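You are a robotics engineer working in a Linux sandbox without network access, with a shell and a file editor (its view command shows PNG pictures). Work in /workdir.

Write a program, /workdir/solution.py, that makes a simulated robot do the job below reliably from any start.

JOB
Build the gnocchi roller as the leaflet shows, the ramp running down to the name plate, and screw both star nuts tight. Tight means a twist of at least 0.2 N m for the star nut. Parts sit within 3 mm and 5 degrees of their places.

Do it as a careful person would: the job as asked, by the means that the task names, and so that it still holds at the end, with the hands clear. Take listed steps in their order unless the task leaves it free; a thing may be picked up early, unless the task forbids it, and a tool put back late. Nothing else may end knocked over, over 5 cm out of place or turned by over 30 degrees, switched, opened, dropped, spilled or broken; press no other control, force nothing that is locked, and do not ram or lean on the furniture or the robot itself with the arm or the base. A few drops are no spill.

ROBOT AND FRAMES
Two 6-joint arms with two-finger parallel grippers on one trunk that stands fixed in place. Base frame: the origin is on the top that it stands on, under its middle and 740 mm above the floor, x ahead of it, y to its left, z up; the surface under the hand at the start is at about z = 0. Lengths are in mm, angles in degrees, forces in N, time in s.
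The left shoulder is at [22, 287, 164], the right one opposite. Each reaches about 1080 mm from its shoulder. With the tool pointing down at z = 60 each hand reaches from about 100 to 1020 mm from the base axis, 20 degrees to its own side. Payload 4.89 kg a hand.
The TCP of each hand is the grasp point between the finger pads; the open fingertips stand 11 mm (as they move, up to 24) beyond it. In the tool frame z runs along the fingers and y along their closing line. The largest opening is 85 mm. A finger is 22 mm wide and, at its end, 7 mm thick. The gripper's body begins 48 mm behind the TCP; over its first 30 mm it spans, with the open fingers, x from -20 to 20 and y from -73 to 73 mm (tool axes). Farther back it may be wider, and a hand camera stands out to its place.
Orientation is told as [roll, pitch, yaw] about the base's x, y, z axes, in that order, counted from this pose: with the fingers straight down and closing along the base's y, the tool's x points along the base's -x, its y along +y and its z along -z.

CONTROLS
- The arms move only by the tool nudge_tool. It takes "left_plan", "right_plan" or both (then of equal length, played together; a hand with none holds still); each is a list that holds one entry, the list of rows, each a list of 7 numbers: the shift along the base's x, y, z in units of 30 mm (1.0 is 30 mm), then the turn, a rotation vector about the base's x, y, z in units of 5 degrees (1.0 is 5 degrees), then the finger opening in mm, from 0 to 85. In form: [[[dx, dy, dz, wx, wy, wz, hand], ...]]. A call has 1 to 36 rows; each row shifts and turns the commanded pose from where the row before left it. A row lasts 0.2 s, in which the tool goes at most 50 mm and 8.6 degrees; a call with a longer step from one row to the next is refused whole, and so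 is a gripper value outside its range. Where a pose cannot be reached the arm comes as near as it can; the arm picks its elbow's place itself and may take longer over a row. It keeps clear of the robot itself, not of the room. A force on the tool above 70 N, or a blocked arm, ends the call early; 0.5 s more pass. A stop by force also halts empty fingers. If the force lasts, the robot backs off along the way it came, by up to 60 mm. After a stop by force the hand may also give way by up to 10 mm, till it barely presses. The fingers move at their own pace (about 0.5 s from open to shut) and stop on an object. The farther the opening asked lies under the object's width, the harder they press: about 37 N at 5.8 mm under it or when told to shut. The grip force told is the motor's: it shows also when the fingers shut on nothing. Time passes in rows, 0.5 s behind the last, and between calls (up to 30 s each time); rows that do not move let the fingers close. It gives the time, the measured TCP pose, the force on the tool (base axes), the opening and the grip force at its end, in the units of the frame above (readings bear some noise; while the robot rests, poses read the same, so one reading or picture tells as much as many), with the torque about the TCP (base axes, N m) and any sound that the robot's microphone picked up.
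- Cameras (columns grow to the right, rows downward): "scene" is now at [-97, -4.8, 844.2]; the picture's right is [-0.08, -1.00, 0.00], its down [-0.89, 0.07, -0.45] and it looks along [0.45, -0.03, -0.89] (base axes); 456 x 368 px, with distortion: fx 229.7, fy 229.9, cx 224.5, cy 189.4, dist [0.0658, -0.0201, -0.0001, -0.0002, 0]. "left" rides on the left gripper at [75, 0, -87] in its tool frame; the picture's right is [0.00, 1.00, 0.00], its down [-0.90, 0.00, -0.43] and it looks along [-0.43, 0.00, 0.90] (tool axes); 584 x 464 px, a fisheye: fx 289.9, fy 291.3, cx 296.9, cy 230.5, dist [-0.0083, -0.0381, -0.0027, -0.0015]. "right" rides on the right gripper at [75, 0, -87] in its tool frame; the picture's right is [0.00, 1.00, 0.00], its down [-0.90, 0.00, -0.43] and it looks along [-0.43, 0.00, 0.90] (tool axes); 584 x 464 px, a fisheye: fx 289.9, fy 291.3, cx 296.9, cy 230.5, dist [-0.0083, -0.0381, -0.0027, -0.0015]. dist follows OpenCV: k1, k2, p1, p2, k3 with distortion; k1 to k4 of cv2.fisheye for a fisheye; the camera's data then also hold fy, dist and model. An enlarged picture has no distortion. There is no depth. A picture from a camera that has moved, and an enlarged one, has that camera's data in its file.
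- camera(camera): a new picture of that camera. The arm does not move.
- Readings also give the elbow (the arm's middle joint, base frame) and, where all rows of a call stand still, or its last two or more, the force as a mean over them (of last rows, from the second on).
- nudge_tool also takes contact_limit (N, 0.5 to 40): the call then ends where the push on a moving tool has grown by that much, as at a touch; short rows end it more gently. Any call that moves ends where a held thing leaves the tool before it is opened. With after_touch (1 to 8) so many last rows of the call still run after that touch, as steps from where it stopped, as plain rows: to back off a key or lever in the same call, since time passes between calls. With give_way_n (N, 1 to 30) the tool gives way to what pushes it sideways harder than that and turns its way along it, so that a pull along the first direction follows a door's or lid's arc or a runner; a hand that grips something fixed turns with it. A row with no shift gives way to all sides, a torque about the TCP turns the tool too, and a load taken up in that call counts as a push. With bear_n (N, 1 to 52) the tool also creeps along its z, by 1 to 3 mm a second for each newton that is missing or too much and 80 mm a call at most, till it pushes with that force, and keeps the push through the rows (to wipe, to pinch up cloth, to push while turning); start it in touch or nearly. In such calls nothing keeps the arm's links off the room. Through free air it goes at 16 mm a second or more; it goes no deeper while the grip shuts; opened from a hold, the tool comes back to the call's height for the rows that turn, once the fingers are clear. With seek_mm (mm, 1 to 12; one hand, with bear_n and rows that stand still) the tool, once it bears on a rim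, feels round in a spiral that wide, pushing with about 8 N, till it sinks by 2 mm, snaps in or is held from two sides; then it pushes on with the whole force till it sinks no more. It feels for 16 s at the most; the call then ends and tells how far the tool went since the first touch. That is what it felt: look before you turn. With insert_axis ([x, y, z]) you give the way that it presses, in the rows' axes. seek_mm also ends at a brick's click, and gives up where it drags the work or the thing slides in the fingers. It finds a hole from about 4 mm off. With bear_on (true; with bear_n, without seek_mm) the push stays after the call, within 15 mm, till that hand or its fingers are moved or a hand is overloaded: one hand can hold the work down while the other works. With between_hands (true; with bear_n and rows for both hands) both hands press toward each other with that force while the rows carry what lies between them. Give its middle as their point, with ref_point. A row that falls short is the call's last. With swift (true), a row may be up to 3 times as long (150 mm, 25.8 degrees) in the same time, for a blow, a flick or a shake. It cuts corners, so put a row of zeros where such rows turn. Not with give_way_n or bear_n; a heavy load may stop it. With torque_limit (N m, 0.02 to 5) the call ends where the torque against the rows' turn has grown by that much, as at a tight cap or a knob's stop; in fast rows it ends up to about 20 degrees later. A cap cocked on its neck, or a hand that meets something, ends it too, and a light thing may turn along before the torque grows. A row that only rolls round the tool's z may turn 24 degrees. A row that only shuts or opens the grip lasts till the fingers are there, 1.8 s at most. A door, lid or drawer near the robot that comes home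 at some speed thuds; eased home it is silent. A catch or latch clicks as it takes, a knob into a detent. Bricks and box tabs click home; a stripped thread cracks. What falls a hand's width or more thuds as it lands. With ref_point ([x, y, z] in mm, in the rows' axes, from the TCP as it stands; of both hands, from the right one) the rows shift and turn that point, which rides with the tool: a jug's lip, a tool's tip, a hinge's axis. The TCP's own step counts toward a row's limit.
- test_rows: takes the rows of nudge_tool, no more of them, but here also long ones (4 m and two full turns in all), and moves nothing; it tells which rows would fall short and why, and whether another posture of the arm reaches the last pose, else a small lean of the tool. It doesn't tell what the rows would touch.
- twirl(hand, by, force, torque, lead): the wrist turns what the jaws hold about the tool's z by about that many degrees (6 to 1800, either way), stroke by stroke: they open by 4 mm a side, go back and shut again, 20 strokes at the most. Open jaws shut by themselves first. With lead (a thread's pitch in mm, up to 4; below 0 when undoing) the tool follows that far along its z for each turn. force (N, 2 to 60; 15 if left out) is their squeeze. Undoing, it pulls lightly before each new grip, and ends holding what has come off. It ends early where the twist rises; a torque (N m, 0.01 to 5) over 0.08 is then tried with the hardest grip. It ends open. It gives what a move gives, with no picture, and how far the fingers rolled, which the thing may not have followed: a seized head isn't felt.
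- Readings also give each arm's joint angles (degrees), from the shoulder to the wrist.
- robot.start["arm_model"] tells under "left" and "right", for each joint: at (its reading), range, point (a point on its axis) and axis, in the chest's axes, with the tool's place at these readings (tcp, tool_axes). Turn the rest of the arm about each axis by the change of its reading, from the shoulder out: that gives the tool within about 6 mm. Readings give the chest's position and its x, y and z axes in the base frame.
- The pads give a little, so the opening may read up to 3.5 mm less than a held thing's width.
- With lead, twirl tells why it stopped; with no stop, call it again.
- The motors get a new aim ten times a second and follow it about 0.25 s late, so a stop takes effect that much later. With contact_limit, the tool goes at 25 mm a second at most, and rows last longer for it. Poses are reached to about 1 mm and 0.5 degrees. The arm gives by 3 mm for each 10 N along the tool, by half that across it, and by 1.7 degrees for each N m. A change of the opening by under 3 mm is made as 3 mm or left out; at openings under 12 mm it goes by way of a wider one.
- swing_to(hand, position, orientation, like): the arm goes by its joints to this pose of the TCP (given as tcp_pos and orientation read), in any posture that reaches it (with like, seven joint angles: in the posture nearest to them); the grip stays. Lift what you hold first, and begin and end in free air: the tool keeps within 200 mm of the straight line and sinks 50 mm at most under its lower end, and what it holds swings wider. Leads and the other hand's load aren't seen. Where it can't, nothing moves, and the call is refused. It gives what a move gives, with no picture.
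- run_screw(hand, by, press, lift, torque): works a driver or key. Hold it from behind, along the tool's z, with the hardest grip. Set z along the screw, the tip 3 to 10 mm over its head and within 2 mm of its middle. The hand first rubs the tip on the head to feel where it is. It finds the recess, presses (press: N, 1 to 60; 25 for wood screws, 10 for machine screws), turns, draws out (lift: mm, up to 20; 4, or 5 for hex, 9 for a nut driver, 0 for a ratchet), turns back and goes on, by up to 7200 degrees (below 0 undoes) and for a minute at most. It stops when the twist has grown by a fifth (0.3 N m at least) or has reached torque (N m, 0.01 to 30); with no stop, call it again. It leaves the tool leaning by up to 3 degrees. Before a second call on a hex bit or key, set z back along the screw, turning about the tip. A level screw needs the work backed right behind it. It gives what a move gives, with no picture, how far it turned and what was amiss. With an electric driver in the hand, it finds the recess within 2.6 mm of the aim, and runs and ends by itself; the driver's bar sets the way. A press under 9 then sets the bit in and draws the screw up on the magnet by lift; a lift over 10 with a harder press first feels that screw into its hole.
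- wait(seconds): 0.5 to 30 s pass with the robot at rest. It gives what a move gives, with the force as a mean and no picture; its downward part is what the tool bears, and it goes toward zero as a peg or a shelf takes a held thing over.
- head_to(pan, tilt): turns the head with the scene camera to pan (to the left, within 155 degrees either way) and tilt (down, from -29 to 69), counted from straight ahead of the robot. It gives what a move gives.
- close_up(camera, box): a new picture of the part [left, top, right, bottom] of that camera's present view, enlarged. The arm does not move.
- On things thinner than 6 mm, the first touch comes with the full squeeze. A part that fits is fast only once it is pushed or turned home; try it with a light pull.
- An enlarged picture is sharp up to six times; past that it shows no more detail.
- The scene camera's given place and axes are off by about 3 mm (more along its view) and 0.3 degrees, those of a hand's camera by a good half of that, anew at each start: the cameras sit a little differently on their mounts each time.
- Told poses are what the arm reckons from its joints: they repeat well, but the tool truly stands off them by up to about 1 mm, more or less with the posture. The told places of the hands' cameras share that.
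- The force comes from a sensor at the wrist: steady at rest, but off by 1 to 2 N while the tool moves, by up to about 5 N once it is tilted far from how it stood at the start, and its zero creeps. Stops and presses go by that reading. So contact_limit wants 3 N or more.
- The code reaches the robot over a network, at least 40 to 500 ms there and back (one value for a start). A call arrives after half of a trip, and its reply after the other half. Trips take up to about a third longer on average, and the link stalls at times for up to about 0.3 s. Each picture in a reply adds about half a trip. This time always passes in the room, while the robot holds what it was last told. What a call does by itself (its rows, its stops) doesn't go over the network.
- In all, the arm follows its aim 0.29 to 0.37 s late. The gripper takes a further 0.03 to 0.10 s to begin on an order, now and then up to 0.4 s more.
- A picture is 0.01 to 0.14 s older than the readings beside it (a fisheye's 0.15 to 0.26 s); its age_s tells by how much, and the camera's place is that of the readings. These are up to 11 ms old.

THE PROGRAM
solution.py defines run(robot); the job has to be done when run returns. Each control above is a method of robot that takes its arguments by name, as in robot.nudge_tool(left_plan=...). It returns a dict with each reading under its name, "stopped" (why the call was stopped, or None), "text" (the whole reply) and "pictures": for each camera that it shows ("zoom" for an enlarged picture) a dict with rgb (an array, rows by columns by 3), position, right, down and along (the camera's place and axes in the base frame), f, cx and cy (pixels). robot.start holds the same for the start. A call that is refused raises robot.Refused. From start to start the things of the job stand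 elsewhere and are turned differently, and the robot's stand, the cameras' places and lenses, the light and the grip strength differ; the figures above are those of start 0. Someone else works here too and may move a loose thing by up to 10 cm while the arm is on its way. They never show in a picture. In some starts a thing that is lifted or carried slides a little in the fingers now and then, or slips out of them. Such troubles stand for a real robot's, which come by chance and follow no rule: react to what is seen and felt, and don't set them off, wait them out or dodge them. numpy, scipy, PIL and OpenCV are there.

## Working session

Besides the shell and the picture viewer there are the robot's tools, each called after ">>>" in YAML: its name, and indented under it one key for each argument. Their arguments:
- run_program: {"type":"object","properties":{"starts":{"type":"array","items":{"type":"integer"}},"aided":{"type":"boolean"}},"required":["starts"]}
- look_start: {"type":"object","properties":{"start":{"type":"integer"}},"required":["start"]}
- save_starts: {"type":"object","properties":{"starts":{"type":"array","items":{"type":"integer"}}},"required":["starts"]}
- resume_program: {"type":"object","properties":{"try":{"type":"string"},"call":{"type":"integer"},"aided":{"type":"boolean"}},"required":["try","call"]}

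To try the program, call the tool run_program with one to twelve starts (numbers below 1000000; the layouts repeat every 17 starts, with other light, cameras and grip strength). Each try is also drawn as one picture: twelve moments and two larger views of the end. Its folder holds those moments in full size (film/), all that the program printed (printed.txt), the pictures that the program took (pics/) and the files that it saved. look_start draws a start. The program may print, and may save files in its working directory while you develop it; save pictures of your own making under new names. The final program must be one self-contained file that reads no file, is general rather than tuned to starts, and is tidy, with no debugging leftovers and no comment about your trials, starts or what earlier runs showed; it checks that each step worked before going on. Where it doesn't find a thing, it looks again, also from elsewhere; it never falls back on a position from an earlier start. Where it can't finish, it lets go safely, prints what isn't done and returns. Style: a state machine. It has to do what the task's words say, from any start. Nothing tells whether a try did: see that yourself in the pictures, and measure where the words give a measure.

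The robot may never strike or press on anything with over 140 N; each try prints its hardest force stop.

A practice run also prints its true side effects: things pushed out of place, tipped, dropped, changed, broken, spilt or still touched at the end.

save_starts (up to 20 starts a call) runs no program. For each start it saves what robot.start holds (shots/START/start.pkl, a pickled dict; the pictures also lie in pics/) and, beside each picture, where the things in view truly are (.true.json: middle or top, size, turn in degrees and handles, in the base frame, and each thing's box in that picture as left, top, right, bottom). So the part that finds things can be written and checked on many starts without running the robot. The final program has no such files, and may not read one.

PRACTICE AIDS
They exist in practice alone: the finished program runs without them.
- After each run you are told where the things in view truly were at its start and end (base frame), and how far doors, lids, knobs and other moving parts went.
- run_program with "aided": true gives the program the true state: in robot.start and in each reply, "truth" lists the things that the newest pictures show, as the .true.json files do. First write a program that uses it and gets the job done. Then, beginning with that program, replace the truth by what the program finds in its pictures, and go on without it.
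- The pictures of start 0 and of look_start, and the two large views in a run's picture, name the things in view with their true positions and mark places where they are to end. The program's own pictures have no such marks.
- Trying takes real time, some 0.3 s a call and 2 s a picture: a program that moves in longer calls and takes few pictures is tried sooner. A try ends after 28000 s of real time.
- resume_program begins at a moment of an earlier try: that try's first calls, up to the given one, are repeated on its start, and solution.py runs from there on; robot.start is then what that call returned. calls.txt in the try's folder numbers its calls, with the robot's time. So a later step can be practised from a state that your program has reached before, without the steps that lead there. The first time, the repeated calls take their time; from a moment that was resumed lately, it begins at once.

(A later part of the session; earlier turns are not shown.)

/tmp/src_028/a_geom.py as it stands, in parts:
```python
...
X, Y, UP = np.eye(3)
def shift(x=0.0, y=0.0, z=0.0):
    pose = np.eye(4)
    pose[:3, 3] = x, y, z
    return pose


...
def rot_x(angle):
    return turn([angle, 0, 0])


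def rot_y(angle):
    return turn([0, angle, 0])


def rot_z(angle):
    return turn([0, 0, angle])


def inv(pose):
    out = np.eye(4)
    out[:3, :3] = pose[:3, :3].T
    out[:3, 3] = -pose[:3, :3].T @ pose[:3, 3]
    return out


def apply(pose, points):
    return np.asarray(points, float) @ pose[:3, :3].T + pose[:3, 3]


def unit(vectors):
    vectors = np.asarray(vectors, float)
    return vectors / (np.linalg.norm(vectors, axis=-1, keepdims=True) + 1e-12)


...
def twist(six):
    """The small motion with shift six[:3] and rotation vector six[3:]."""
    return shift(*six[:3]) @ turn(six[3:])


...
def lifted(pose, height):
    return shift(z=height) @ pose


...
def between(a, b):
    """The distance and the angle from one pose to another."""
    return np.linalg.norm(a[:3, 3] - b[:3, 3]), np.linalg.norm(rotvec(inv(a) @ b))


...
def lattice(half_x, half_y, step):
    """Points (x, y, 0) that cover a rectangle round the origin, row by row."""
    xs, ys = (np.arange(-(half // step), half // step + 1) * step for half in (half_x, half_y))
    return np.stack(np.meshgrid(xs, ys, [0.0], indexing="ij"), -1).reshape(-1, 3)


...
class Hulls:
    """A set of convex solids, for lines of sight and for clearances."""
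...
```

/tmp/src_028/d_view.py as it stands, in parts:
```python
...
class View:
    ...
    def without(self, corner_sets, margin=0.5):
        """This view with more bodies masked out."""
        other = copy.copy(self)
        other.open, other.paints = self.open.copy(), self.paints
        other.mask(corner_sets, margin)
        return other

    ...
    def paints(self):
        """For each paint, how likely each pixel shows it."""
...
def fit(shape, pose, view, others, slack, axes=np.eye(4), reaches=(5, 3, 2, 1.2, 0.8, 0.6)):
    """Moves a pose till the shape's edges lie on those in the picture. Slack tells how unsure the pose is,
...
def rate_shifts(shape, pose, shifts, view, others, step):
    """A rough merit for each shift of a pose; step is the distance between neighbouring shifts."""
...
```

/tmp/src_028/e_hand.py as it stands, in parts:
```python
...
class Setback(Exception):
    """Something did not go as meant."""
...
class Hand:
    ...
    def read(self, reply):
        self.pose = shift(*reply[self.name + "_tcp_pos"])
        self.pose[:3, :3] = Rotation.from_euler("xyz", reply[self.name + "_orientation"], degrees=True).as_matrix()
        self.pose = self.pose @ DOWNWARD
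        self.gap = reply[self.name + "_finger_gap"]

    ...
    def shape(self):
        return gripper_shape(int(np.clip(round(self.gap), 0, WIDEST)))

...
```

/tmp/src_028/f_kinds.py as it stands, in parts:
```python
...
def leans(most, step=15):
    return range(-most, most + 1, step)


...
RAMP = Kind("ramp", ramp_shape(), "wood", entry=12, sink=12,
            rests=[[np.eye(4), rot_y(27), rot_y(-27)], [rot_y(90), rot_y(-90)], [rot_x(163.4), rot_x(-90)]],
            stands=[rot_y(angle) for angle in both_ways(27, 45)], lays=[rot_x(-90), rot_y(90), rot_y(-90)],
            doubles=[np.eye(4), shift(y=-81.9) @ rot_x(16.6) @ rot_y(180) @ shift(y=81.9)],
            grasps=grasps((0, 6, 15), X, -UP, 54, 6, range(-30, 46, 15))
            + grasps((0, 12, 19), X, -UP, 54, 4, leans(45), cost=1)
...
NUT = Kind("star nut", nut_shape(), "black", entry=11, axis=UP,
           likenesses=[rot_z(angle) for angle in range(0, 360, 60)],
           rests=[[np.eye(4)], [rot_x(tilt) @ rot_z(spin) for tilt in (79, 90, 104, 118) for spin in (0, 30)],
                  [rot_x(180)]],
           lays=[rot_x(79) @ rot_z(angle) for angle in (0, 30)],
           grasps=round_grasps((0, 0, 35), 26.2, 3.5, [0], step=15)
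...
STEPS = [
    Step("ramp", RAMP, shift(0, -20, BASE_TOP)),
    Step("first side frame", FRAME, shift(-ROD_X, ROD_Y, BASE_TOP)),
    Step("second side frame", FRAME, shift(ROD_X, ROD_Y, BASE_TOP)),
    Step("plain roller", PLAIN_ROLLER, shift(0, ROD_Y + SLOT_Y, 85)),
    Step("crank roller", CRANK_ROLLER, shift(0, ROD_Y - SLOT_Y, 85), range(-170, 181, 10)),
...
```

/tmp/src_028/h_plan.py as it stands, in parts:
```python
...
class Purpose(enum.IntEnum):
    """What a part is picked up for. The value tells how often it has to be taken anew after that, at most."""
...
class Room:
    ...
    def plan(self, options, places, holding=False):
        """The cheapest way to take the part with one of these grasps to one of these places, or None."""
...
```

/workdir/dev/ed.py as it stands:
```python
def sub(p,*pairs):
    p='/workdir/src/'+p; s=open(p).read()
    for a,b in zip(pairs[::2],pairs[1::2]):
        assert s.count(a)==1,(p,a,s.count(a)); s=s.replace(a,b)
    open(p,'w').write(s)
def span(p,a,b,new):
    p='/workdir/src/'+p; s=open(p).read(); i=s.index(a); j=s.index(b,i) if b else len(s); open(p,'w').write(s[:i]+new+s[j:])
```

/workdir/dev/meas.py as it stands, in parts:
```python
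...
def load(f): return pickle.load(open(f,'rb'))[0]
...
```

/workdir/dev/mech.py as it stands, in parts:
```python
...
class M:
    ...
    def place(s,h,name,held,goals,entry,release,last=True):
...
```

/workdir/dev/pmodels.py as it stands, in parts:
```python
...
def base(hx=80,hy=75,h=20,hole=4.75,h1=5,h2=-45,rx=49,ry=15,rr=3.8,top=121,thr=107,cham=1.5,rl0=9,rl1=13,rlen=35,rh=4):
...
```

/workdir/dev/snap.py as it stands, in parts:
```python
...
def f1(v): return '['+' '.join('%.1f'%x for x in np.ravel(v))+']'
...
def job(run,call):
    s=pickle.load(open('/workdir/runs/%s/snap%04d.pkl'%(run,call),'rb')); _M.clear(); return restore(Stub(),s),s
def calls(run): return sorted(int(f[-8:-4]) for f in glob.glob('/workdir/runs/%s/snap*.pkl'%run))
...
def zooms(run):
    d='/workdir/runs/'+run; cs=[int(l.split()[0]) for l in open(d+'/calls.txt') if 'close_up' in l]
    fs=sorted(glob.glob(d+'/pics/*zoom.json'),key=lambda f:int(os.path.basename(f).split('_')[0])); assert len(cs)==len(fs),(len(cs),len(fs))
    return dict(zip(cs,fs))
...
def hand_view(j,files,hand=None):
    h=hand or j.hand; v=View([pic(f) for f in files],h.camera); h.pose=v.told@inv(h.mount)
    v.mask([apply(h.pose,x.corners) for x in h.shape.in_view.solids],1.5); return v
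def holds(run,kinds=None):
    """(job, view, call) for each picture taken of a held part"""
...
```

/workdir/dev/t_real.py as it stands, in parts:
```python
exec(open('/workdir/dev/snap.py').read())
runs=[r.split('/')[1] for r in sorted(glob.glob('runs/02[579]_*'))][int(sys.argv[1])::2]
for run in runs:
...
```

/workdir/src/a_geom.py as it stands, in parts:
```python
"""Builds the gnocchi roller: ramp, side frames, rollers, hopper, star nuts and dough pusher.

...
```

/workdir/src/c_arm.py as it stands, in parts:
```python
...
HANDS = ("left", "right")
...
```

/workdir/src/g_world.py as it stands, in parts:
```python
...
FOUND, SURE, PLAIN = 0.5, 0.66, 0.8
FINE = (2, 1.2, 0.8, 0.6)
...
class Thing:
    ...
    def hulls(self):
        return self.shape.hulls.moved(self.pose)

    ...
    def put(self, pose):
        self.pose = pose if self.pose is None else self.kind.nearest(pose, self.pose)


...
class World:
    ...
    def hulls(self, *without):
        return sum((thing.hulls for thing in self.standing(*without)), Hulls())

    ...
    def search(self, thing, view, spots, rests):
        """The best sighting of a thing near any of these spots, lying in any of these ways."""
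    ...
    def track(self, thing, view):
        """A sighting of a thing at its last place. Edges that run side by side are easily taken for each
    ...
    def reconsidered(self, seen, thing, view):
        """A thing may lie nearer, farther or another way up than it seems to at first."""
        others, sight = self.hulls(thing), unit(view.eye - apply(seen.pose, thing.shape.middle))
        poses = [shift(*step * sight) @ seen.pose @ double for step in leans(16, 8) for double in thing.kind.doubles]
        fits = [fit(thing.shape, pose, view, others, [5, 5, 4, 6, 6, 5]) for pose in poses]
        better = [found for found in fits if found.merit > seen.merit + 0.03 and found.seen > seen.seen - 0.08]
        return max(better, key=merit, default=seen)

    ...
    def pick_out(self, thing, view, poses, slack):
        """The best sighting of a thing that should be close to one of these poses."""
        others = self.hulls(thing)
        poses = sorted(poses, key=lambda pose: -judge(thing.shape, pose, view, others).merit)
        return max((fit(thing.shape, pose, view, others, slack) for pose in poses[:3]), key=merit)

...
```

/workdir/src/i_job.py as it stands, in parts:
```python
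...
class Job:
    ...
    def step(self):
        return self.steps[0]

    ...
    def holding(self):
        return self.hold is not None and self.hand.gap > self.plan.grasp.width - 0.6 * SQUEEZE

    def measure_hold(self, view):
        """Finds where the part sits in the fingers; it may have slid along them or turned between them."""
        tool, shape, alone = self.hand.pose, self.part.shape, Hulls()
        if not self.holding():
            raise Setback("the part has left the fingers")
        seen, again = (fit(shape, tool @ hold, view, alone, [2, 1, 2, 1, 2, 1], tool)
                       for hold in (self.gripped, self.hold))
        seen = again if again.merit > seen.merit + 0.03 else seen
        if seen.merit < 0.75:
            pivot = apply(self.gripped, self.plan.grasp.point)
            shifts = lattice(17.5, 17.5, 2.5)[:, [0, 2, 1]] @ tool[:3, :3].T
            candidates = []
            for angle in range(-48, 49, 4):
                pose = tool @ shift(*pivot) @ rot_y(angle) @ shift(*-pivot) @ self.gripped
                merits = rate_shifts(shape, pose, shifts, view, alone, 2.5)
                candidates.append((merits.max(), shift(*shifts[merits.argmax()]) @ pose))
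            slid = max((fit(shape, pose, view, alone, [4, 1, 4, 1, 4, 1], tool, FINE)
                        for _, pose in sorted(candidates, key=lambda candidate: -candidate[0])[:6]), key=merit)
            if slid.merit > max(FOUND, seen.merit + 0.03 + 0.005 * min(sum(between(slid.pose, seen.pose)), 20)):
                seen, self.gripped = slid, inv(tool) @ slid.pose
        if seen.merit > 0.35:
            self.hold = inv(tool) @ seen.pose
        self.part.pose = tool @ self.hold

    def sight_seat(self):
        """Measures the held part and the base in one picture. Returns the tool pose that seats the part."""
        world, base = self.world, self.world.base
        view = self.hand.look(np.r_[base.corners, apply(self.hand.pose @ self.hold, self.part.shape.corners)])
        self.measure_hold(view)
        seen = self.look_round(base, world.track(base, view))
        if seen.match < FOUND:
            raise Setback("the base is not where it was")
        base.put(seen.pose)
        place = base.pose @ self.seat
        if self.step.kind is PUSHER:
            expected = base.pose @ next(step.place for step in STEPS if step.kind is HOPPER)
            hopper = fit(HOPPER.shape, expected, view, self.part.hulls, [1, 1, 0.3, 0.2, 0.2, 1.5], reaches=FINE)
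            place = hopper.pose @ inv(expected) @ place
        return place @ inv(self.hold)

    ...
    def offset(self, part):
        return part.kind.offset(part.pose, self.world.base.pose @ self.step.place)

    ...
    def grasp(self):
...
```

```bash
cd /workdir && export OMP_NUM_THREADS=1 OPENBLAS_NUM_THREADS=1; cat > /tmp/m3.py <<'E'
exec(open('/workdir/dev/snap.py').read())
R=collections.defaultdict(list)
for r in sorted(glob.glob('runs/02[579]_*')):
    run=r.split('/')[1]; C=calls(run); prev=None
    for c in C:
        s=pickle.load(open('/workdir/runs/%s/snap%04d.pkl'%(run,c),'rb'))
        if s['state']=='RELEASE': prev=s
        if prev and len(s['mounted'])>len(prev['mounted']):
            n,p=s['mounted'][-1]; step=STEPS[len(s['mounted'])-1]; base=prev['things'][0][1]
            tool=prev['hands'][HANDS.index(prev['hand'])][0]; T=inv(base)@tool
            e=p[:3,3]-step.place[:3,3]; x=unit(T[:3,0]*[1,1,0]); y=np.cross(UP,x)
            fr=[(q[:3,3]-st.place[:3,3])@x for (m,q),st in zip(s['mounted'],STEPS) if m=='side frame']
            R[n].append([e@x,e@y,e[2]])
            if 'plain' in n: print(run,prev['hand'],f1(R[n][-1]),'frames',f1(fr),'hold',f1(prev['hold'][:3,3]),'gripped',f1(prev['plain']['gripped'][:3,3]))
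            prev=None
for n in R: print(n,len(R[n]),f1(np.mean(R[n],0)),f1(np.std(R[n],0)))
E
python3 /tmp/m3.py; sed -n '/^def frame_shape/,/^def roller/p' src/b_shapes.py; sed -n 1,30p src/b_shapes.py
```

```text
025_start52 right [0.1 0.3 0.5] frames [0.3 0.2] hold [-0.4 0.6 14.6] gripped [0.2 0.0 15.8]
025_start53 left [0.4 0.5 1.5] frames [0.5 0.5] hold [0.0 0.1 14.7] gripped [-0.1 0.0 15.4]
025_start54 left [1.5 -0.0 -0.4] frames [-1.0 0.3] hold [-0.2 1.9 15.6] gripped [0.6 0.0 15.1]
025_start55 left [-0.2 -0.4 1.4] frames [-0.5 -0.6] hold [0.2 0.2 15.9] gripped [-0.1 0.0 15.9]
025_start56 left [0.8 -0.3 1.8] frames [0.3 0.3] hold [0.3 0.1 14.9] gripped [0.2 0.0 15.2]
025_start57 left [1.3 0.3 0.8] frames [-0.5 0.2] hold [-1.0 0.2 15.9] gripped [-0.0 0.0 15.1]
025_start58 left [1.4 -0.3 1.5] frames [-0.1 0.2] hold [0.1 -0.4 16.2] gripped [0.6 0.0 16.5]
025_start59 left [0.9 -0.5 1.7] frames [0.2 -0.4] hold [0.2 0.2 14.4] gripped [0.7 0.0 15.0]
027_start22 right [-0.0 -0.4 0.2] frames [-0.1 0.9] hold [-0.2 -0.4 13.9] gripped [-0.6 0.0 15.7]
027_start24 left [-0.3 -0.3 0.5] frames [-0.0 -0.4] hold [0.1 -0.4 14.4] gripped [0.6 0.0 14.9]
027_start25 left [-0.6 -0.7 1.4] frames [-0.0 -0.1] hold [-0.1 0.2 14.4] gripped [0.5 0.0 14.6]
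027_start26 right [0.3 0.4 0.7] frames [-0.2 -0.6] hold [-0.5 -0.4 14.9] gripped [0.1 0.0 15.4]
027_start30 left [0.9 0.0 -1.3] frames [0.5 -0.3] hold [0.1 -0.1 14.4] gripped [-0.2 0.0 15.0]
027_start32 left [0.6 0.1 1.7] frames [0.3 -0.2] hold [0.2 0.1 14.9] gripped [0.8 0.0 15.2]
029_start60 left [0.6 -0.2 0.8] frames [-0.9 -0.8] hold [-1.4 0.6 13.8] gripped [-2.0 0.4 14.4]
029_start64 right [1.2 0.1 -0.7] frames [-0.8 -0.0] hold [-0.4 0.0 15.1] gripped [-0.1 0.0 16.0]
029_start66 left [-0.3 -0.1 -0.7] frames [-0.5 -0.3] hold [0.3 -0.2 13.9] gripped [0.1 0.4 14.0]
029_start67 left [0.5 -0.2 0.6] frames [-0.2 0.3] hold [0.4 -0.1 16.3] gripped [1.1 0.0 15.5]
029_start69 right [0.9 0.2 1.1] frames [0.6 0.1] hold [0.3 0.1 15.1] gripped [0.9 0.0 15.5]
029_start70 right [0.3 -0.4 0.3] frames [-0.2 -0.2] hold [0.0 0.5 14.3] gripped [0.4 0.0 14.9]
029_start71 left [1.0 -0.2 0.7] frames [-0.1 -0.2] hold [-1.3 -0.2 15.5] gripped [0.0 0.0 15.2]
029_start85 right [-0.2 -0.2 0.4] frames [-0.7 -0.4] hold [-0.0 0.7 14.6] gripped [0.3 0.0 14.7]
ramp 24 [0.1 -0.1 0.1] [0.4 0.3 0.3]
side frame 46 [0.2 0.2 0.7] [0.4 0.4 0.3]
plain roller 22 [0.5 -0.1 0.7] [0.6 0.3 0.8]
crank roller 23 [0.3 0.3 0.5] [0.6 0.6 0.6]
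hopper 22 [-0.1 0.2 0.2] [0.4 0.4 0.3]
star nut 44 [-0.3 -0.0 -0.4] [0.4 0.3 0.8]
dough pusher 20 [0.9 -0.3 1.2] [0.6 0.8 0.7]
def frame_shape():
    shape = Shape()
    near, far = SLOT_Y - 5.6, SLOT_Y + 5.6
    half = [(45, 0), (38, 85), (far + 2.3, 85), (far, 81), (far, 60), (near, 60), (near, 81), (near - 2.3, 85)]
    outline = np.array(half + [(-y, z) for y, z in half[::-1]], float)
    shape.prism(outline, -8, 8, "cream", SIDEWAYS, solid=False)
    shape.core(np.array([(-45, 0), (45, 0), (40, 60), (-40, 60.0)]), -8, 8, "cream", SIDEWAYS)
    shape.core(np.r_[[(-near, 59), (near, 59)], outline[6:10]], -8, 8, "cream", SIDEWAYS)
    for place in (SIDEWAYS, rot_z(180) @ SIDEWAYS):
        shape.core(np.r_[[(far, 59), (40, 59)], outline[1:4]], -8, 8, "cream", place)
    shape.bore(3.75, 0, 0, 85)
    return shape.finish()


def roller_shape(crank):


# ---------------------------------------------------------------- the things of the job

ALONG_X = rot_y(90)
SIDEWAYS = np.array([[0, 0, 1, 0], [1, 0, 0, 0], [0, 1, 0, 0], [0, 0, 0, 1.0]])
BOARD_TOP, BASE_TOP, ROD_TOP = 16.0, 20.0, 121.0
ROD_X, ROD_Y, SLOT_Y = 49.0, 15.0, 18.5


def base_shape():
    """The name plate is on the side toward -y."""
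    shape = Shape()
    shape.prism(rectangle(80, 75), 0, BASE_TOP, "teal")
    for y in (5, -45):
        shape.bore(4.75, 0, y, BASE_TOP)
    rods = [shift(side * ROD_X, ROD_Y) for side in (-1, 1)]
    for place in rods:
        shape.cone(3, 3, BASE_TOP, 106, "steel", place, rims=(False, True))
        shape.cone(3, 3, 106, ROD_TOP - 1, "steel", place, rims=(False, False))
        shape.cone(3, 2, ROD_TOP - 1, ROD_TOP, "steel", place, rims=(False, True))
    shape.emphasis = 0.2
    for place, x in itertools.product(rods, (-11, 11)):
        shape.prism(rectangle(2, 34) + [x, 0], BASE_TOP, BASE_TOP + 3, "teal", place, rims=(False, True))
    return shape.finish()


def ramp_shape():
    """The low end is toward -y; the pegs hang under z = 0."""
    shape = Shape()
```

```bash
cd /workdir && rm -f view/a.png; P=runs/029_start66; Q=runs/029_start60; python3 - <<'E'
import cv2,glob,numpy as np
ims=[]
for p in ('runs/029_start66','runs/029_start60'):
    for d in ('d034','d035'):
        a=cv2.imread(glob.glob(p+'/'+d+'*')[0]); h=a.shape[0]
        a=(255*(a/255.)**0.6).astype(np.uint8)
        ims.append(cv2.resize(a[int(.05*h):int(.8*h),int(.27*h):int(.73*h)],(390,636),interpolation=cv2.INTER_CUBIC))
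cv2.imwrite('view/a.png',np.hstack(ims))
E
```

```text
(no output)
```

View /workdir/view/a.png

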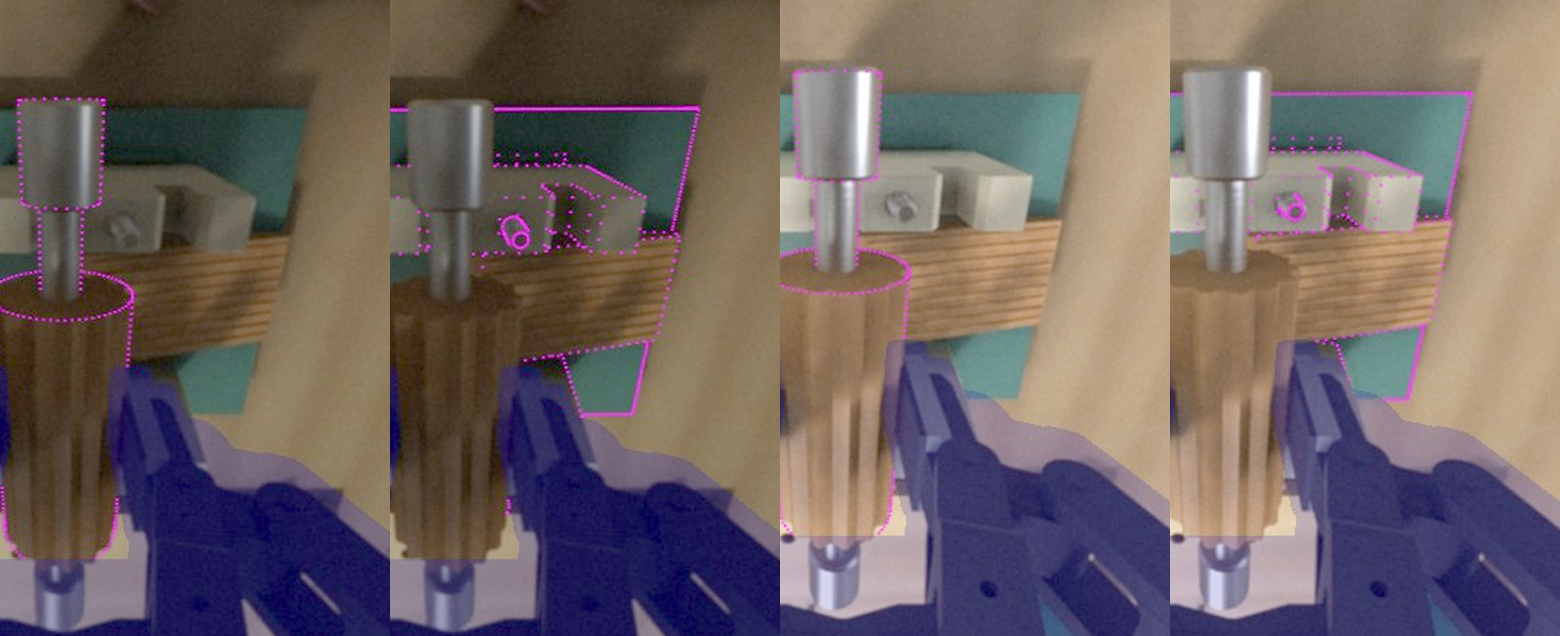

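```bash
cd /workdir && export OMP_NUM_THREADS=1 OPENBLAS_NUM_THREADS=1; cat > dev/t_slide.py <<'E'
exec(open('/workdir/dev/snap.py').read())
import inspect,textwrap
src=textwrap.dedent(re.search(r'    def measure_hold.*?\n\n',open('src/i_job.py').read(),re.S)[0])
def variant(*pairs):
    s=src
    for a,b in zip(pairs[::2],pairs[1::2]):
        assert a in s,a; s=s.replace(a,b)
    d={}; exec(s,globals(),d); return d['measure_hold']
exec(open('/tmp/variants.py').read())
runs=[r.split('/')[1] for r in sorted(glob.glob('runs/02[59]_*'))][int(sys.argv[1])::2]
rng=np.random.default_rng(int(sys.argv[1])); out=[]
for run in runs:
    for j,v,c in holds(run):
        tool=j.hand.pose; kind=j.part.kind; g=j.gripped.copy(); p=j.plan.grasp.point
        s0=fit(kind.shape,tool@g,v,Hulls(),[2,1,2,1,2,1],tool)
        if s0.merit<0.6 or s0.edges<0.66 or j.purpose is not Purpose.MOUNT: continue
        true=inv(tool)@s0.pose; pivot=apply(g,p)
        for k in range(4):
            sl=np.eye(4) if k==0 else shift(rng.normal()*1.5,0,rng.uniform(2,12))@shift(*pivot)@rot_y(rng.uniform(-12,12))@shift(*-pivot)
            row=[]
            for name,f in V.items():
                j.hold=j.gripped=inv(sl)@g; t=time.process_time(); f(j,v)
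                e=kind.offset(tool@j.hold,tool@true) if kind.axis is None or kind is NUT else (np.hypot(*(tool@j.hold-tool@true)[:2,3]),(tool@j.hold-tool@true)[2,3],kind.offset(j.hold,true)[2])
                row.append((name,e,time.process_time()-t))
            out.append((run,c,kind.name,k>0,row))
pickle.dump(out,open('/tmp/slide%s.pkl'%sys.argv[1],'wb'))
E
cat > dev/slidesum.py <<'E'
import pickle,collections,numpy as np
R=collections.defaultdict(list)
for i in(0,1):
    for run,c,k,sl,row in pickle.load(open('/tmp/slide%d.pkl'%i,'rb')): R[k,sl].append(row)
for key in sorted(R):
    print('%-14s %-5s n=%3d'%(*key,len(R[key])),*[' %s bad %2d%% gross %2d%% %.1fs |'%(R[key][0][i][0],100*np.mean([r[i][1][0]>1.5 or abs(r[i][1][1])>2.5 or r[i][1][2]>2.5 for r in R[key]]),100*np.mean([r[i][1][0]>3 or abs(r[i][1][1])>5 or r[i][1][2]>5 for r in R[key]]),np.mean([r[i][2] for r in R[key]])) for i in range(len(R[key][0]))])
E
cat > /tmp/variants.py <<'E'
def multi(self, view, margin=0.005):
    tool, shape, alone = self.hand.pose, self.part.shape, Hulls()
    seen = fit(shape, tool @ self.gripped, view, alone, [2, 1, 2, 1, 2, 1], tool)
    pivot = apply(self.gripped, self.plan.grasp.point)
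    shifts = lattice(17.5, 17.5, 2.5)[:, [0, 2, 1]] @ tool[:3, :3].T
    candidates = []; poses=[]
    for angle in range(-48, 49, 4):
        pose = tool @ shift(*pivot) @ rot_y(angle) @ shift(*-pivot) @ self.gripped
        merits = rate_shifts(shape, pose, shifts, view, alone, 2.5)
        candidates.append((merits.max(), shift(*shifts[merits.argmax()]) @ pose))
        if abs(angle)<=8: poses+=[lifted(pose,-d) for d in (3,6,9,12)]
    poses+=[pose for _, pose in sorted(candidates, key=lambda candidate: -candidate[0])[:6]]
    def worth(s): return s.merit - margin * min(sum(between(s.pose, seen.pose)), 20)
    slid = max((fit(shape, pose, view, alone, [4, 1, 4, 1, 4, 1], tool, FINE) for pose in poses), key=worth)
    if slid.merit > FOUND and worth(slid) > seen.merit + 0.03:
        seen, self.gripped = slid, inv(tool) @ slid.pose
    if seen.merit > 0.35:
        self.hold = inv(tool) @ seen.pose
V={'now':variant(),'always':variant('seen.merit < 0.75','True'),'multi':multi,'multi2':lambda j,v: multi(j,v,0.002)}
E
(python3 dev/t_slide.py 0 > /tmp/r0.txt 2>&1 & python3 dev/t_slide.py 1 > /tmp/r1.txt 2>&1; wait); cat /tmp/r0.txt /tmp/r1.txt; python3 dev/slidesum.py
```

```text
Still running in the background as job /tmp/bash_jobs.1000/145444831e64 (pid 4436).
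```

```bash
cat /tmp/bash_jobs.1000/145444831e64/stdout /tmp/bash_jobs.1000/145444831e64/stderr
```

```text
crank roller   False n= 35  now bad  0% gross  0% 0.2s |  always bad  0% gross  0% 0.2s |  multi bad  0% gross  0% 0.4s |  multi2 bad  0% gross  0% 0.4s |
crank roller   True  n=105  now bad 14% gross  4% 0.2s |  always bad 14% gross  4% 0.2s |  multi bad 14% gross  6% 0.4s |  multi2 bad 11% gross  3% 0.4s |
dough pusher   False n= 33  now bad  0% gross  0% 0.0s |  always bad  0% gross  0% 0.2s |  multi bad  0% gross  0% 0.4s |  multi2 bad  3% gross  3% 0.4s |
dough pusher   True  n= 99  now bad 12% gross 11% 0.1s |  always bad 12% gross 10% 0.2s |  multi bad 11% gross 10% 0.3s |  multi2 bad  8% gross  5% 0.3s |
hopper         False n= 31  now bad  0% gross  0% 0.0s |  always bad  0% gross  0% 0.2s |  multi bad  0% gross  0% 0.5s |  multi2 bad  0% gross  0% 0.5s |
hopper         True  n= 93  now bad  1% gross  0% 0.2s |  always bad  0% gross  0% 0.2s |  multi bad  0% gross  0% 0.5s |  multi2 bad  0% gross  0% 0.5s |
plain roller   False n= 31  now bad  0% gross  0% 0.1s |  always bad  0% gross  0% 0.2s |  multi bad  0% gross  0% 0.3s |  multi2 bad  0% gross  0% 0.3s |
plain roller   True  n= 93  now bad  2% gross  1% 0.1s |  always bad  2% gross  1% 0.1s |  multi bad  1% gross  0% 0.3s |  multi2 bad  1% gross  0% 0.3s |
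ramp           False n= 32  now bad  0% gross  0% 0.0s |  always bad  0% gross  0% 0.2s |  multi bad  0% gross  0% 0.3s |  multi2 bad  0% gross  0% 0.3s |
ramp           True  n= 96  now bad 40% gross 33% 0.1s |  always bad 39% gross 33% 0.1s |  multi bad 30% gross 19% 0.3s |  multi2 bad 13% gross  4% 0.3s |
side frame     False n= 63  now bad  0% gross  0% 0.0s |  always bad  0% gross  0% 0.2s |  multi bad  0% gross  0% 0.3s |  multi2 bad  0% gross  0% 0.3s |
side frame     True  n=189  now bad  0% gross  0% 0.1s |  always bad  0% gross  0% 0.1s |  multi bad  0% gross  0% 0.3s |  multi2 bad  0% gross  0% 0.3s |
star nut       False n= 65  now bad  0% gross  0% 0.0s |  always bad  0% gross  0% 0.1s |  multi bad  1% gross  0% 0.2s |  multi2 bad  1% gross  0% 0.2s |
star nut       True  n=195  now bad 42% gross 35% 0.1s |  always bad 41% gross 34% 0.1s |  multi bad 10% gross  6% 0.2s |  multi2 bad  8% gross  6% 0.2s |
```

```bash
cd /workdir && export OMP_NUM_THREADS=1 OPENBLAS_NUM_THREADS=1; sed -i "s/for j,v,c in holds(run):/for j,v,c in holds(run,eval(sys.argv[2]) if len(sys.argv)>2 else None):/" dev/t_slide.py; cat > /tmp/variants.py <<'E'
def spill(kind, pose, view):
    solids = [apply(pose, solid.corners) for solid in kind.shape.hulls.solids]
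    rim = view.without(solids, 0.5).open > view.without(solids, 3).open
    return float(view.paints[kind.colour][rim].sum(dtype=float)) / (rim.sum() + 1)
def multi(self, view, margin=0.005, k=0.0, least=0.03, reaches=FINE):
    tool, shape, alone = self.hand.pose, self.part.shape, Hulls()
    seen = fit(shape, tool @ self.gripped, view, alone, [2, 1, 2, 1, 2, 1], tool)
    pivot = apply(self.gripped, self.plan.grasp.point)
    key=(id(view),self.gripped.tobytes(),reaches)
    if key not in CACHE:
        shifts = lattice(17.5, 17.5, 2.5)[:, [0, 2, 1]] @ tool[:3, :3].T
        candidates = []; poses=[]
        for angle in range(-48, 49, 4):
            pose = tool @ shift(*pivot) @ rot_y(angle) @ shift(*-pivot) @ self.gripped
            merits = rate_shifts(shape, pose, shifts, view, alone, 2.5)
            candidates.append((merits.max(), shift(*shifts[merits.argmax()]) @ pose))
            if abs(angle)<=12: poses+=[lifted(pose,-d) for d in (3,6,9,12)]
        poses+=[pose for _, pose in sorted(candidates, key=lambda candidate: -candidate[0])[:6]]
        F=[fit(shape, pose, view, alone, [4, 1, 4, 1, 4, 1], tool, reaches) for pose in poses]
        for s in F: s.spill=spill(self.part.kind,s.pose,view)
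        CACHE[key]=F
    seen.spill=spill(self.part.kind,seen.pose,view)
    def worth(s): return s.merit - k*s.spill - margin * min(sum(between(s.pose, seen.pose)), 20)
    slid = max(CACHE[key], key=worth)
    if slid.merit > FOUND and worth(slid) > worth(seen) + least:
        seen, self.gripped = slid, inv(tool) @ slid.pose
    if seen.merit > 0.35:
        self.hold = inv(tool) @ seen.pose
CACHE={}
P=functools.partial
V={'m2':P(multi,margin=0.002),'k.3':P(multi,margin=0.002,k=0.3),'k.6':P(multi,margin=0.002,k=0.6),'k1':P(multi,margin=0.003,k=1.0),'k.5m1':P(multi,margin=0.001,k=0.5)}
E
(python3 dev/t_slide.py 0 > /tmp/r0.txt 2>&1 & python3 dev/t_slide.py 1 > /tmp/r1.txt 2>&1; wait); cat /tmp/r0.txt /tmp/r1.txt; python3 dev/slidesum.py
```

```text
crank roller   False n= 36  m2 bad  0% gross  0% 0.6s |  k.3 bad  0% gross  0% 0.0s |  k.6 bad  0% gross  0% 0.0s |  k1 bad  0% gross  0% 0.0s |  k.5m1 bad  0% gross  0% 0.0s |
crank roller   True  n=108  m2 bad  8% gross  3% 0.5s |  k.3 bad  8% gross  3% 0.0s |  k.6 bad  7% gross  2% 0.0s |  k1 bad  9% gross  3% 0.0s |  k.5m1 bad  6% gross  1% 0.0s |
dough pusher   False n= 33  m2 bad  0% gross  0% 0.5s |  k.3 bad  0% gross  0% 0.0s |  k.6 bad  0% gross  0% 0.0s |  k1 bad  0% gross  0% 0.0s |  k.5m1 bad  0% gross  0% 0.0s |
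dough pusher   True  n= 99  m2 bad  9% gross  6% 0.4s |  k.3 bad  6% gross  2% 0.0s |  k.6 bad  7% gross  3% 0.0s |  k1 bad 13% gross  6% 0.0s |  k.5m1 bad  6% gross  3% 0.0s |
hopper         False n= 31  m2 bad  0% gross  0% 0.6s |  k.3 bad  0% gross  0% 0.0s |  k.6 bad  0% gross  0% 0.0s |  k1 bad  0% gross  0% 0.0s |  k.5m1 bad  0% gross  0% 0.0s |
hopper         True  n= 93  m2 bad  0% gross  0% 0.6s |  k.3 bad  0% gross  0% 0.0s |  k.6 bad  0% gross  0% 0.0s |  k1 bad  0% gross  0% 0.0s |  k.5m1 bad  0% gross  0% 0.0s |
plain roller   False n= 31  m2 bad  0% gross  0% 0.4s |  k.3 bad  0% gross  0% 0.0s |  k.6 bad  0% gross  0% 0.0s |  k1 bad  0% gross  0% 0.0s |  k.5m1 bad  0% gross  0% 0.0s |
plain roller   True  n= 93  m2 bad  1% gross  0% 0.4s |  k.3 bad  0% gross  0% 0.0s |  k.6 bad  0% gross  0% 0.0s |  k1 bad  0% gross  0% 0.0s |  k.5m1 bad  1% gross  0% 0.0s |
ramp           False n= 33  m2 bad  0% gross  0% 0.4s |  k.3 bad  0% gross  0% 0.0s |  k.6 bad  0% gross  0% 0.0s |  k1 bad  0% gross  0% 0.0s |  k.5m1 bad  0% gross  0% 0.0s |
ramp           True  n= 99  m2 bad 14% gross  4% 0.3s |  k.3 bad 14% gross  4% 0.0s |  k.6 bad 13% gross  5% 0.0s |  k1 bad 16% gross  8% 0.0s |  k.5m1 bad 13% gross  3% 0.0s |
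side frame     False n= 63  m2 bad  0% gross  0% 0.4s |  k.3 bad  0% gross  0% 0.0s |  k.6 bad  0% gross  0% 0.0s |  k1 bad  0% gross  0% 0.0s |  k.5m1 bad  0% gross  0% 0.0s |
side frame     True  n=189  m2 bad  0% gross  0% 0.4s |  k.3 bad  0% gross  0% 0.0s |  k.6 bad  0% gross  0% 0.0s |  k1 bad  0% gross  0% 0.0s |  k.5m1 bad  0% gross  0% 0.0s |
star nut       False n= 65  m2 bad  1% gross  0% 0.3s |  k.3 bad  1% gross  0% 0.0s |  k.6 bad  1% gross  0% 0.0s |  k1 bad  1% gross  0% 0.0s |  k.5m1 bad  3% gross  1% 0.0s |
star nut       True  n=195  m2 bad  8% gross  7% 0.3s |  k.3 bad  6% gross  3% 0.0s |  k.6 bad  7% gross  4% 0.0s |  k1 bad 12% gross  7% 0.0s |  k.5m1 bad  6% gross  4% 0.0s |
```

```bash
cd /workdir && export OMP_NUM_THREADS=1 OPENBLAS_NUM_THREADS=1; python3 - <<'E'
exec(open('/workdir/dev/ed.py').read())
span('i_job.py','    def measure_hold(','    def sight_seat(','''    def slides(self, view):
        """Poses that the held part may have slid to: a little down, or wherever the picture hints at."""
        tool, pivot = self.hand.pose, apply(self.gripped, self.plan.grasp.point)
        shifts, sunk, hinted = lattice(17.5, 17.5, 2.5)[:, [0, 2, 1]] @ tool[:3, :3].T, [], []
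        for angle in leans(48, 4):
            pose = tool @ shift(*pivot) @ rot_y(angle) @ shift(*-pivot) @ self.gripped
            merits = rate_shifts(self.part.shape, pose, shifts, view, Hulls(), 2.5)
            hinted.append((merits.max(), shift(*shifts[merits.argmax()]) @ pose))
            sunk += [lifted(pose, -depth) for depth in (3, 6, 9, 12) if abs(angle) <= 12]
        return sunk + [pose for _, pose in sorted(hinted, key=lambda hint: -hint[0])[:6]]

    def measure_hold(self, view):
        """Finds where the part sits in the fingers; it may have slid along them or turned between them."""
        tool, shape, alone = self.hand.pose, self.part.shape, Hulls()
        if not self.holding():
            raise Setback("the part has left the fingers")
        seen, again = (fit(shape, tool @ hold, view, alone, [2, 1, 2, 1, 2, 1], tool)
                       for hold in (self.gripped, self.hold))
        seen = again if again.merit > seen.merit + 0.03 else seen

        def gain(other):
            return other.merit - seen.merit - 0.002 * min(sum(between(other.pose, seen.pose)), 20)

        slid = max((fit(shape, pose, view, alone, [4, 1, 4, 1, 4, 1], tool, FINE) for pose in self.slides(view)),
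                   key=gain)
        if slid.merit > FOUND and gain(slid) > 0.03:
            seen, self.gripped = slid, inv(tool) @ slid.pose
        if seen.merit > 0.35:
            self.hold = inv(tool) @ seen.pose
        self.part.pose = tool @ self.hold

''')
E
cat > dev/t_seat.py <<'E'
exec(open('/workdir/dev/snap.py').read())
def seats(run):
    Z=zooms(run); C=calls(run)
    for a,b in zip(C,C[1:]):
        s=pickle.load(open('/workdir/runs/%s/snap%04d.pkl'%(run,a),'rb'))
        if s['state']=='VERIFY' and s['purpose']=='MOUNT':
            j,s=job(run,a)
            for c in Z:
                if a<c<=b and not(c-1 in Z): yield j,hand_view(j,[Z[c]]),c
def first(j,view,place):
    world,part=j.world,j.part
    if part.kind is NUT:
        poses = [lifted(place, height) @ rot_z(spin) for height in np.arange(0, 12, 1.5) for spin in leans(30, 12)]
        return world.pick_out(part, view, poses, [0.7, 0.7, 2, 1, 1, 15])
    spin_slack = 1.5 if part.kind.axis is None else 8
    poses = [place @ rot_x(spin) @ way for spin in j.step.spins for way in part.kind.doubles]
    return world.pick_out(part, view, poses, [1.5, 1.5, 2, spin_slack, spin_slack, 1.5])
def ok(j,seen,place):
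    s,u,a=j.part.kind.offset(seen.pose,place)
    return seen.merit>0.58 and s<3 and abs(u)<2.2 and a<(8 if j.part.kind is NUT else 3.5)
exec(open('/tmp/variants2.py').read())
runs=[r.split('/')[1] for r in sorted(glob.glob('runs/02[59]_*'))][int(sys.argv[1])::2]
rng=np.random.default_rng(int(sys.argv[1])); out=[]
for run in runs:
    if run=='025_start54': continue
    for j,v,c in seats(run):
        w=j.world; s=w.track(w.base,v)
        if s.match>0.6: w.base.put(s.pose)
        true=w.base.pose@j.step.place; b0=w.base.pose
        for k in range(5):
            e=np.eye(4) if k==0 else twist(np.r_[rng.normal(size=2)*1.5,rng.uniform(4,14),rng.normal(size=3)*[4,2,1]])
            place=true@inv(e); w.base.pose=place@inv(j.step.place); seen=first(j,v,place); row=[]
            for name,f in V.items():
                t=time.process_time(); r=f(j,seen,v); row.append((name,ok(j,r,place),time.process_time()-t))
                if k==0 and (not row[-1][1] or run=='029_start71' and j.part.kind is RAMP): print(run,c,j.part.kind.name,name,f1(j.part.kind.offset(r.pose,place)),'%.2f>%.2f'%(seen.merit,r.merit))
            w.base.pose=b0
            if not(run=='029_start71' and j.part.kind is RAMP): out.append((j.part.kind.name,k>0,row))
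pickle.dump(out,open('/tmp/seat%s.pkl'%sys.argv[1],'wb'))
E
cat > dev/seatsum.py <<'E'
import pickle,collections,numpy as np
R=collections.defaultdict(list)
for i in(0,1):
    for k,sl,row in pickle.load(open('/tmp/seat%d.pkl'%i,'rb')): R[k,sl].append(row)
for key in sorted(R): print('%-14s %-6s n=%3d'%(key[0],'wrong' if key[1] else 'right',len(R[key])),*[' %s pass %3d%% %.1fs |'%(R[key][0][i][0],100*np.mean([r[i][1] for r in R[key]]),np.mean([r[i][2] for r in R[key]])) for i in range(len(R[key][0]))])
E
cat > /tmp/variants2.py <<'E'
def rival(j,seen,view,gain=0.03,tilts=((0,0),(5,0),(-5,0),(0,4),(0,-4)),reaches=(3,2,1.2,0.8,0.6)):
    o=j.world.hulls(j.part)
    fits=[fit(j.part.shape,lifted(seen.pose,h)@rot_x(a)@rot_y(b),view,o,[4,4,4,5,5,3],reaches=reaches) for h in(4,8,12) for a,b in tilts]
    return max([f for f in fits if f.merit>seen.merit+gain and f.seen>seen.seen-0.08],key=merit,default=seen)
P=functools.partial
V={'now':lambda j,s,v:s,'recons':lambda j,s,v:j.world.reconsidered(s,j.part,v),'rival':rival,'rival5':P(rival,gain=0.05),'flat':P(rival,tilts=[(0,0)],reaches=(5,3,2,1.2,.8,.6))}
E
(python3 dev/t_seat.py 0 > /tmp/r0.txt 2>&1 & python3 dev/t_seat.py 1 > /tmp/r1.txt 2>&1; wait); cat /tmp/r0.txt /tmp/r1.txt; python3 dev/seatsum.py
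```

```text
025_start52 443 dough pusher now [1.9 2.2 1.9] 0.90>0.90
025_start52 443 dough pusher recons [1.9 2.2 1.9] 0.90>0.90
025_start52 443 dough pusher rival [1.9 2.2 1.9] 0.90>0.90
025_start52 443 dough pusher rival5 [1.9 2.2 1.9] 0.90>0.90
025_start52 443 dough pusher flat [1.9 2.2 1.9] 0.90>0.90
025_start56 453 dough pusher now [2.1 2.3 1.8] 0.88>0.88
025_start56 453 dough pusher recons [2.1 2.3 1.8] 0.88>0.88
025_start56 453 dough pusher rival [2.1 2.3 1.8] 0.88>0.88
025_start56 453 dough pusher rival5 [2.1 2.3 1.8] 0.88>0.88
025_start56 453 dough pusher flat [2.1 2.3 1.8] 0.88>0.88
029_start69 479 dough pusher now [1.0 2.5 2.1] 0.86>0.86
029_start69 479 dough pusher recons [1.0 2.5 2.1] 0.86>0.86
029_start69 479 dough pusher rival [1.0 2.5 2.1] 0.86>0.86
029_start69 479 dough pusher rival5 [1.0 2.5 2.1] 0.86>0.86
029_start69 479 dough pusher flat [1.0 2.5 2.1] 0.86>0.86
029_start71 73 ramp now [3.3 1.7 0.3] 0.78>0.78
029_start71 73 ramp recons [5.6 18.8 178.7] 0.78>0.83
029_start71 73 ramp rival [2.7 12.5 0.4] 0.78>0.94
029_start71 73 ramp rival5 [2.7 12.5 0.4] 0.78>0.94
029_start71 73 ramp flat [3.3 1.7 0.3] 0.78>0.78
029_start71 76 ramp now [1.1 3.7 5.6] 0.75>0.75
029_start71 76 ramp recons [2.5 15.3 5.6] 0.75>0.85
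029_start71 76 ramp rival [3.2 10.3 2.1] 0.75>0.90
029_start71 76 ramp rival5 [3.2 10.3 2.1] 0.75>0.90
029_start71 76 ramp flat [2.5 15.3 5.6] 0.75>0.85
029_start71 79 ramp now [1.9 -0.8 0.6] 0.70>0.70
029_start71 79 ramp recons [2.9 12.5 0.5] 0.70>0.90
029_start71 79 ramp rival [2.9 12.4 0.4] 0.70>0.90
029_start71 79 ramp rival5 [2.9 12.4 0.4] 0.70>0.90
029_start71 79 ramp flat [2.9 12.3 0.2] 0.70>0.90
crank roller   right  n= 15  now pass 100% 0.0s |  recons pass 100% 0.1s |  rival pass 100% 0.3s |  rival5 pass 100% 0.3s |  flat pass 100% 0.1s |
crank roller   wrong  n= 60  now pass  11% 0.0s |  recons pass   6% 0.1s |  rival pass   1% 0.3s |  rival5 pass   3% 0.3s |  flat pass   1% 0.1s |
dough pusher   right  n= 18  now pass  83% 0.0s |  recons pass  83% 0.1s |  rival pass  83% 0.3s |  rival5 pass  83% 0.3s |  flat pass  83% 0.1s |
dough pusher   wrong  n= 72  now pass   5% 0.0s |  recons pass   0% 0.1s |  rival pass   0% 0.3s |  rival5 pass   0% 0.3s |  flat pass   0% 0.1s |
hopper         right  n= 15  now pass 100% 0.0s |  recons pass 100% 0.2s |  rival pass 100% 0.4s |  rival5 pass 100% 0.4s |  flat pass 100% 0.1s |
hopper         wrong  n= 60  now pass  15% 0.0s |  recons pass   3% 0.2s |  rival pass   0% 0.4s |  rival5 pass   0% 0.4s |  flat pass   0% 0.1s |
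plain roller   right  n= 15  now pass 100% 0.0s |  recons pass 100% 0.1s |  rival pass 100% 0.4s |  rival5 pass 100% 0.4s |  flat pass 100% 0.1s |
plain roller   wrong  n= 60  now pass  20% 0.0s |  recons pass   5% 0.1s |  rival pass   0% 0.3s |  rival5 pass   0% 0.3s |  flat pass   0% 0.1s |
ramp           right  n= 14  now pass 100% 0.0s |  recons pass 100% 0.2s |  rival pass 100% 0.3s |  rival5 pass 100% 0.3s |  flat pass 100% 0.1s |
ramp           wrong  n= 56  now pass  16% 0.0s |  recons pass   3% 0.2s |  rival pass   0% 0.3s |  rival5 pass   0% 0.3s |  flat pass   3% 0.1s |
side frame     right  n= 30  now pass 100% 0.0s |  recons pass 100% 0.1s |  rival pass 100% 0.3s |  rival5 pass 100% 0.3s |  flat pass 100% 0.1s |
side frame     wrong  n=120  now pass   9% 0.0s |  recons pass   1% 0.1s |  rival pass   0% 0.3s |  rival5 pass   0% 0.3s |  flat pass   1% 0.1s |
star nut       right  n= 30  now pass 100% 0.0s |  recons pass 100% 0.1s |  rival pass 100% 0.2s |  rival5 pass 100% 0.2s |  flat pass 100% 0.1s |
star nut       wrong  n=120  now pass   2% 0.0s |  recons pass   0% 0.1s |  rival pass   0% 0.2s |  rival5 pass   0% 0.2s |  flat pass   0% 0.1s |
```

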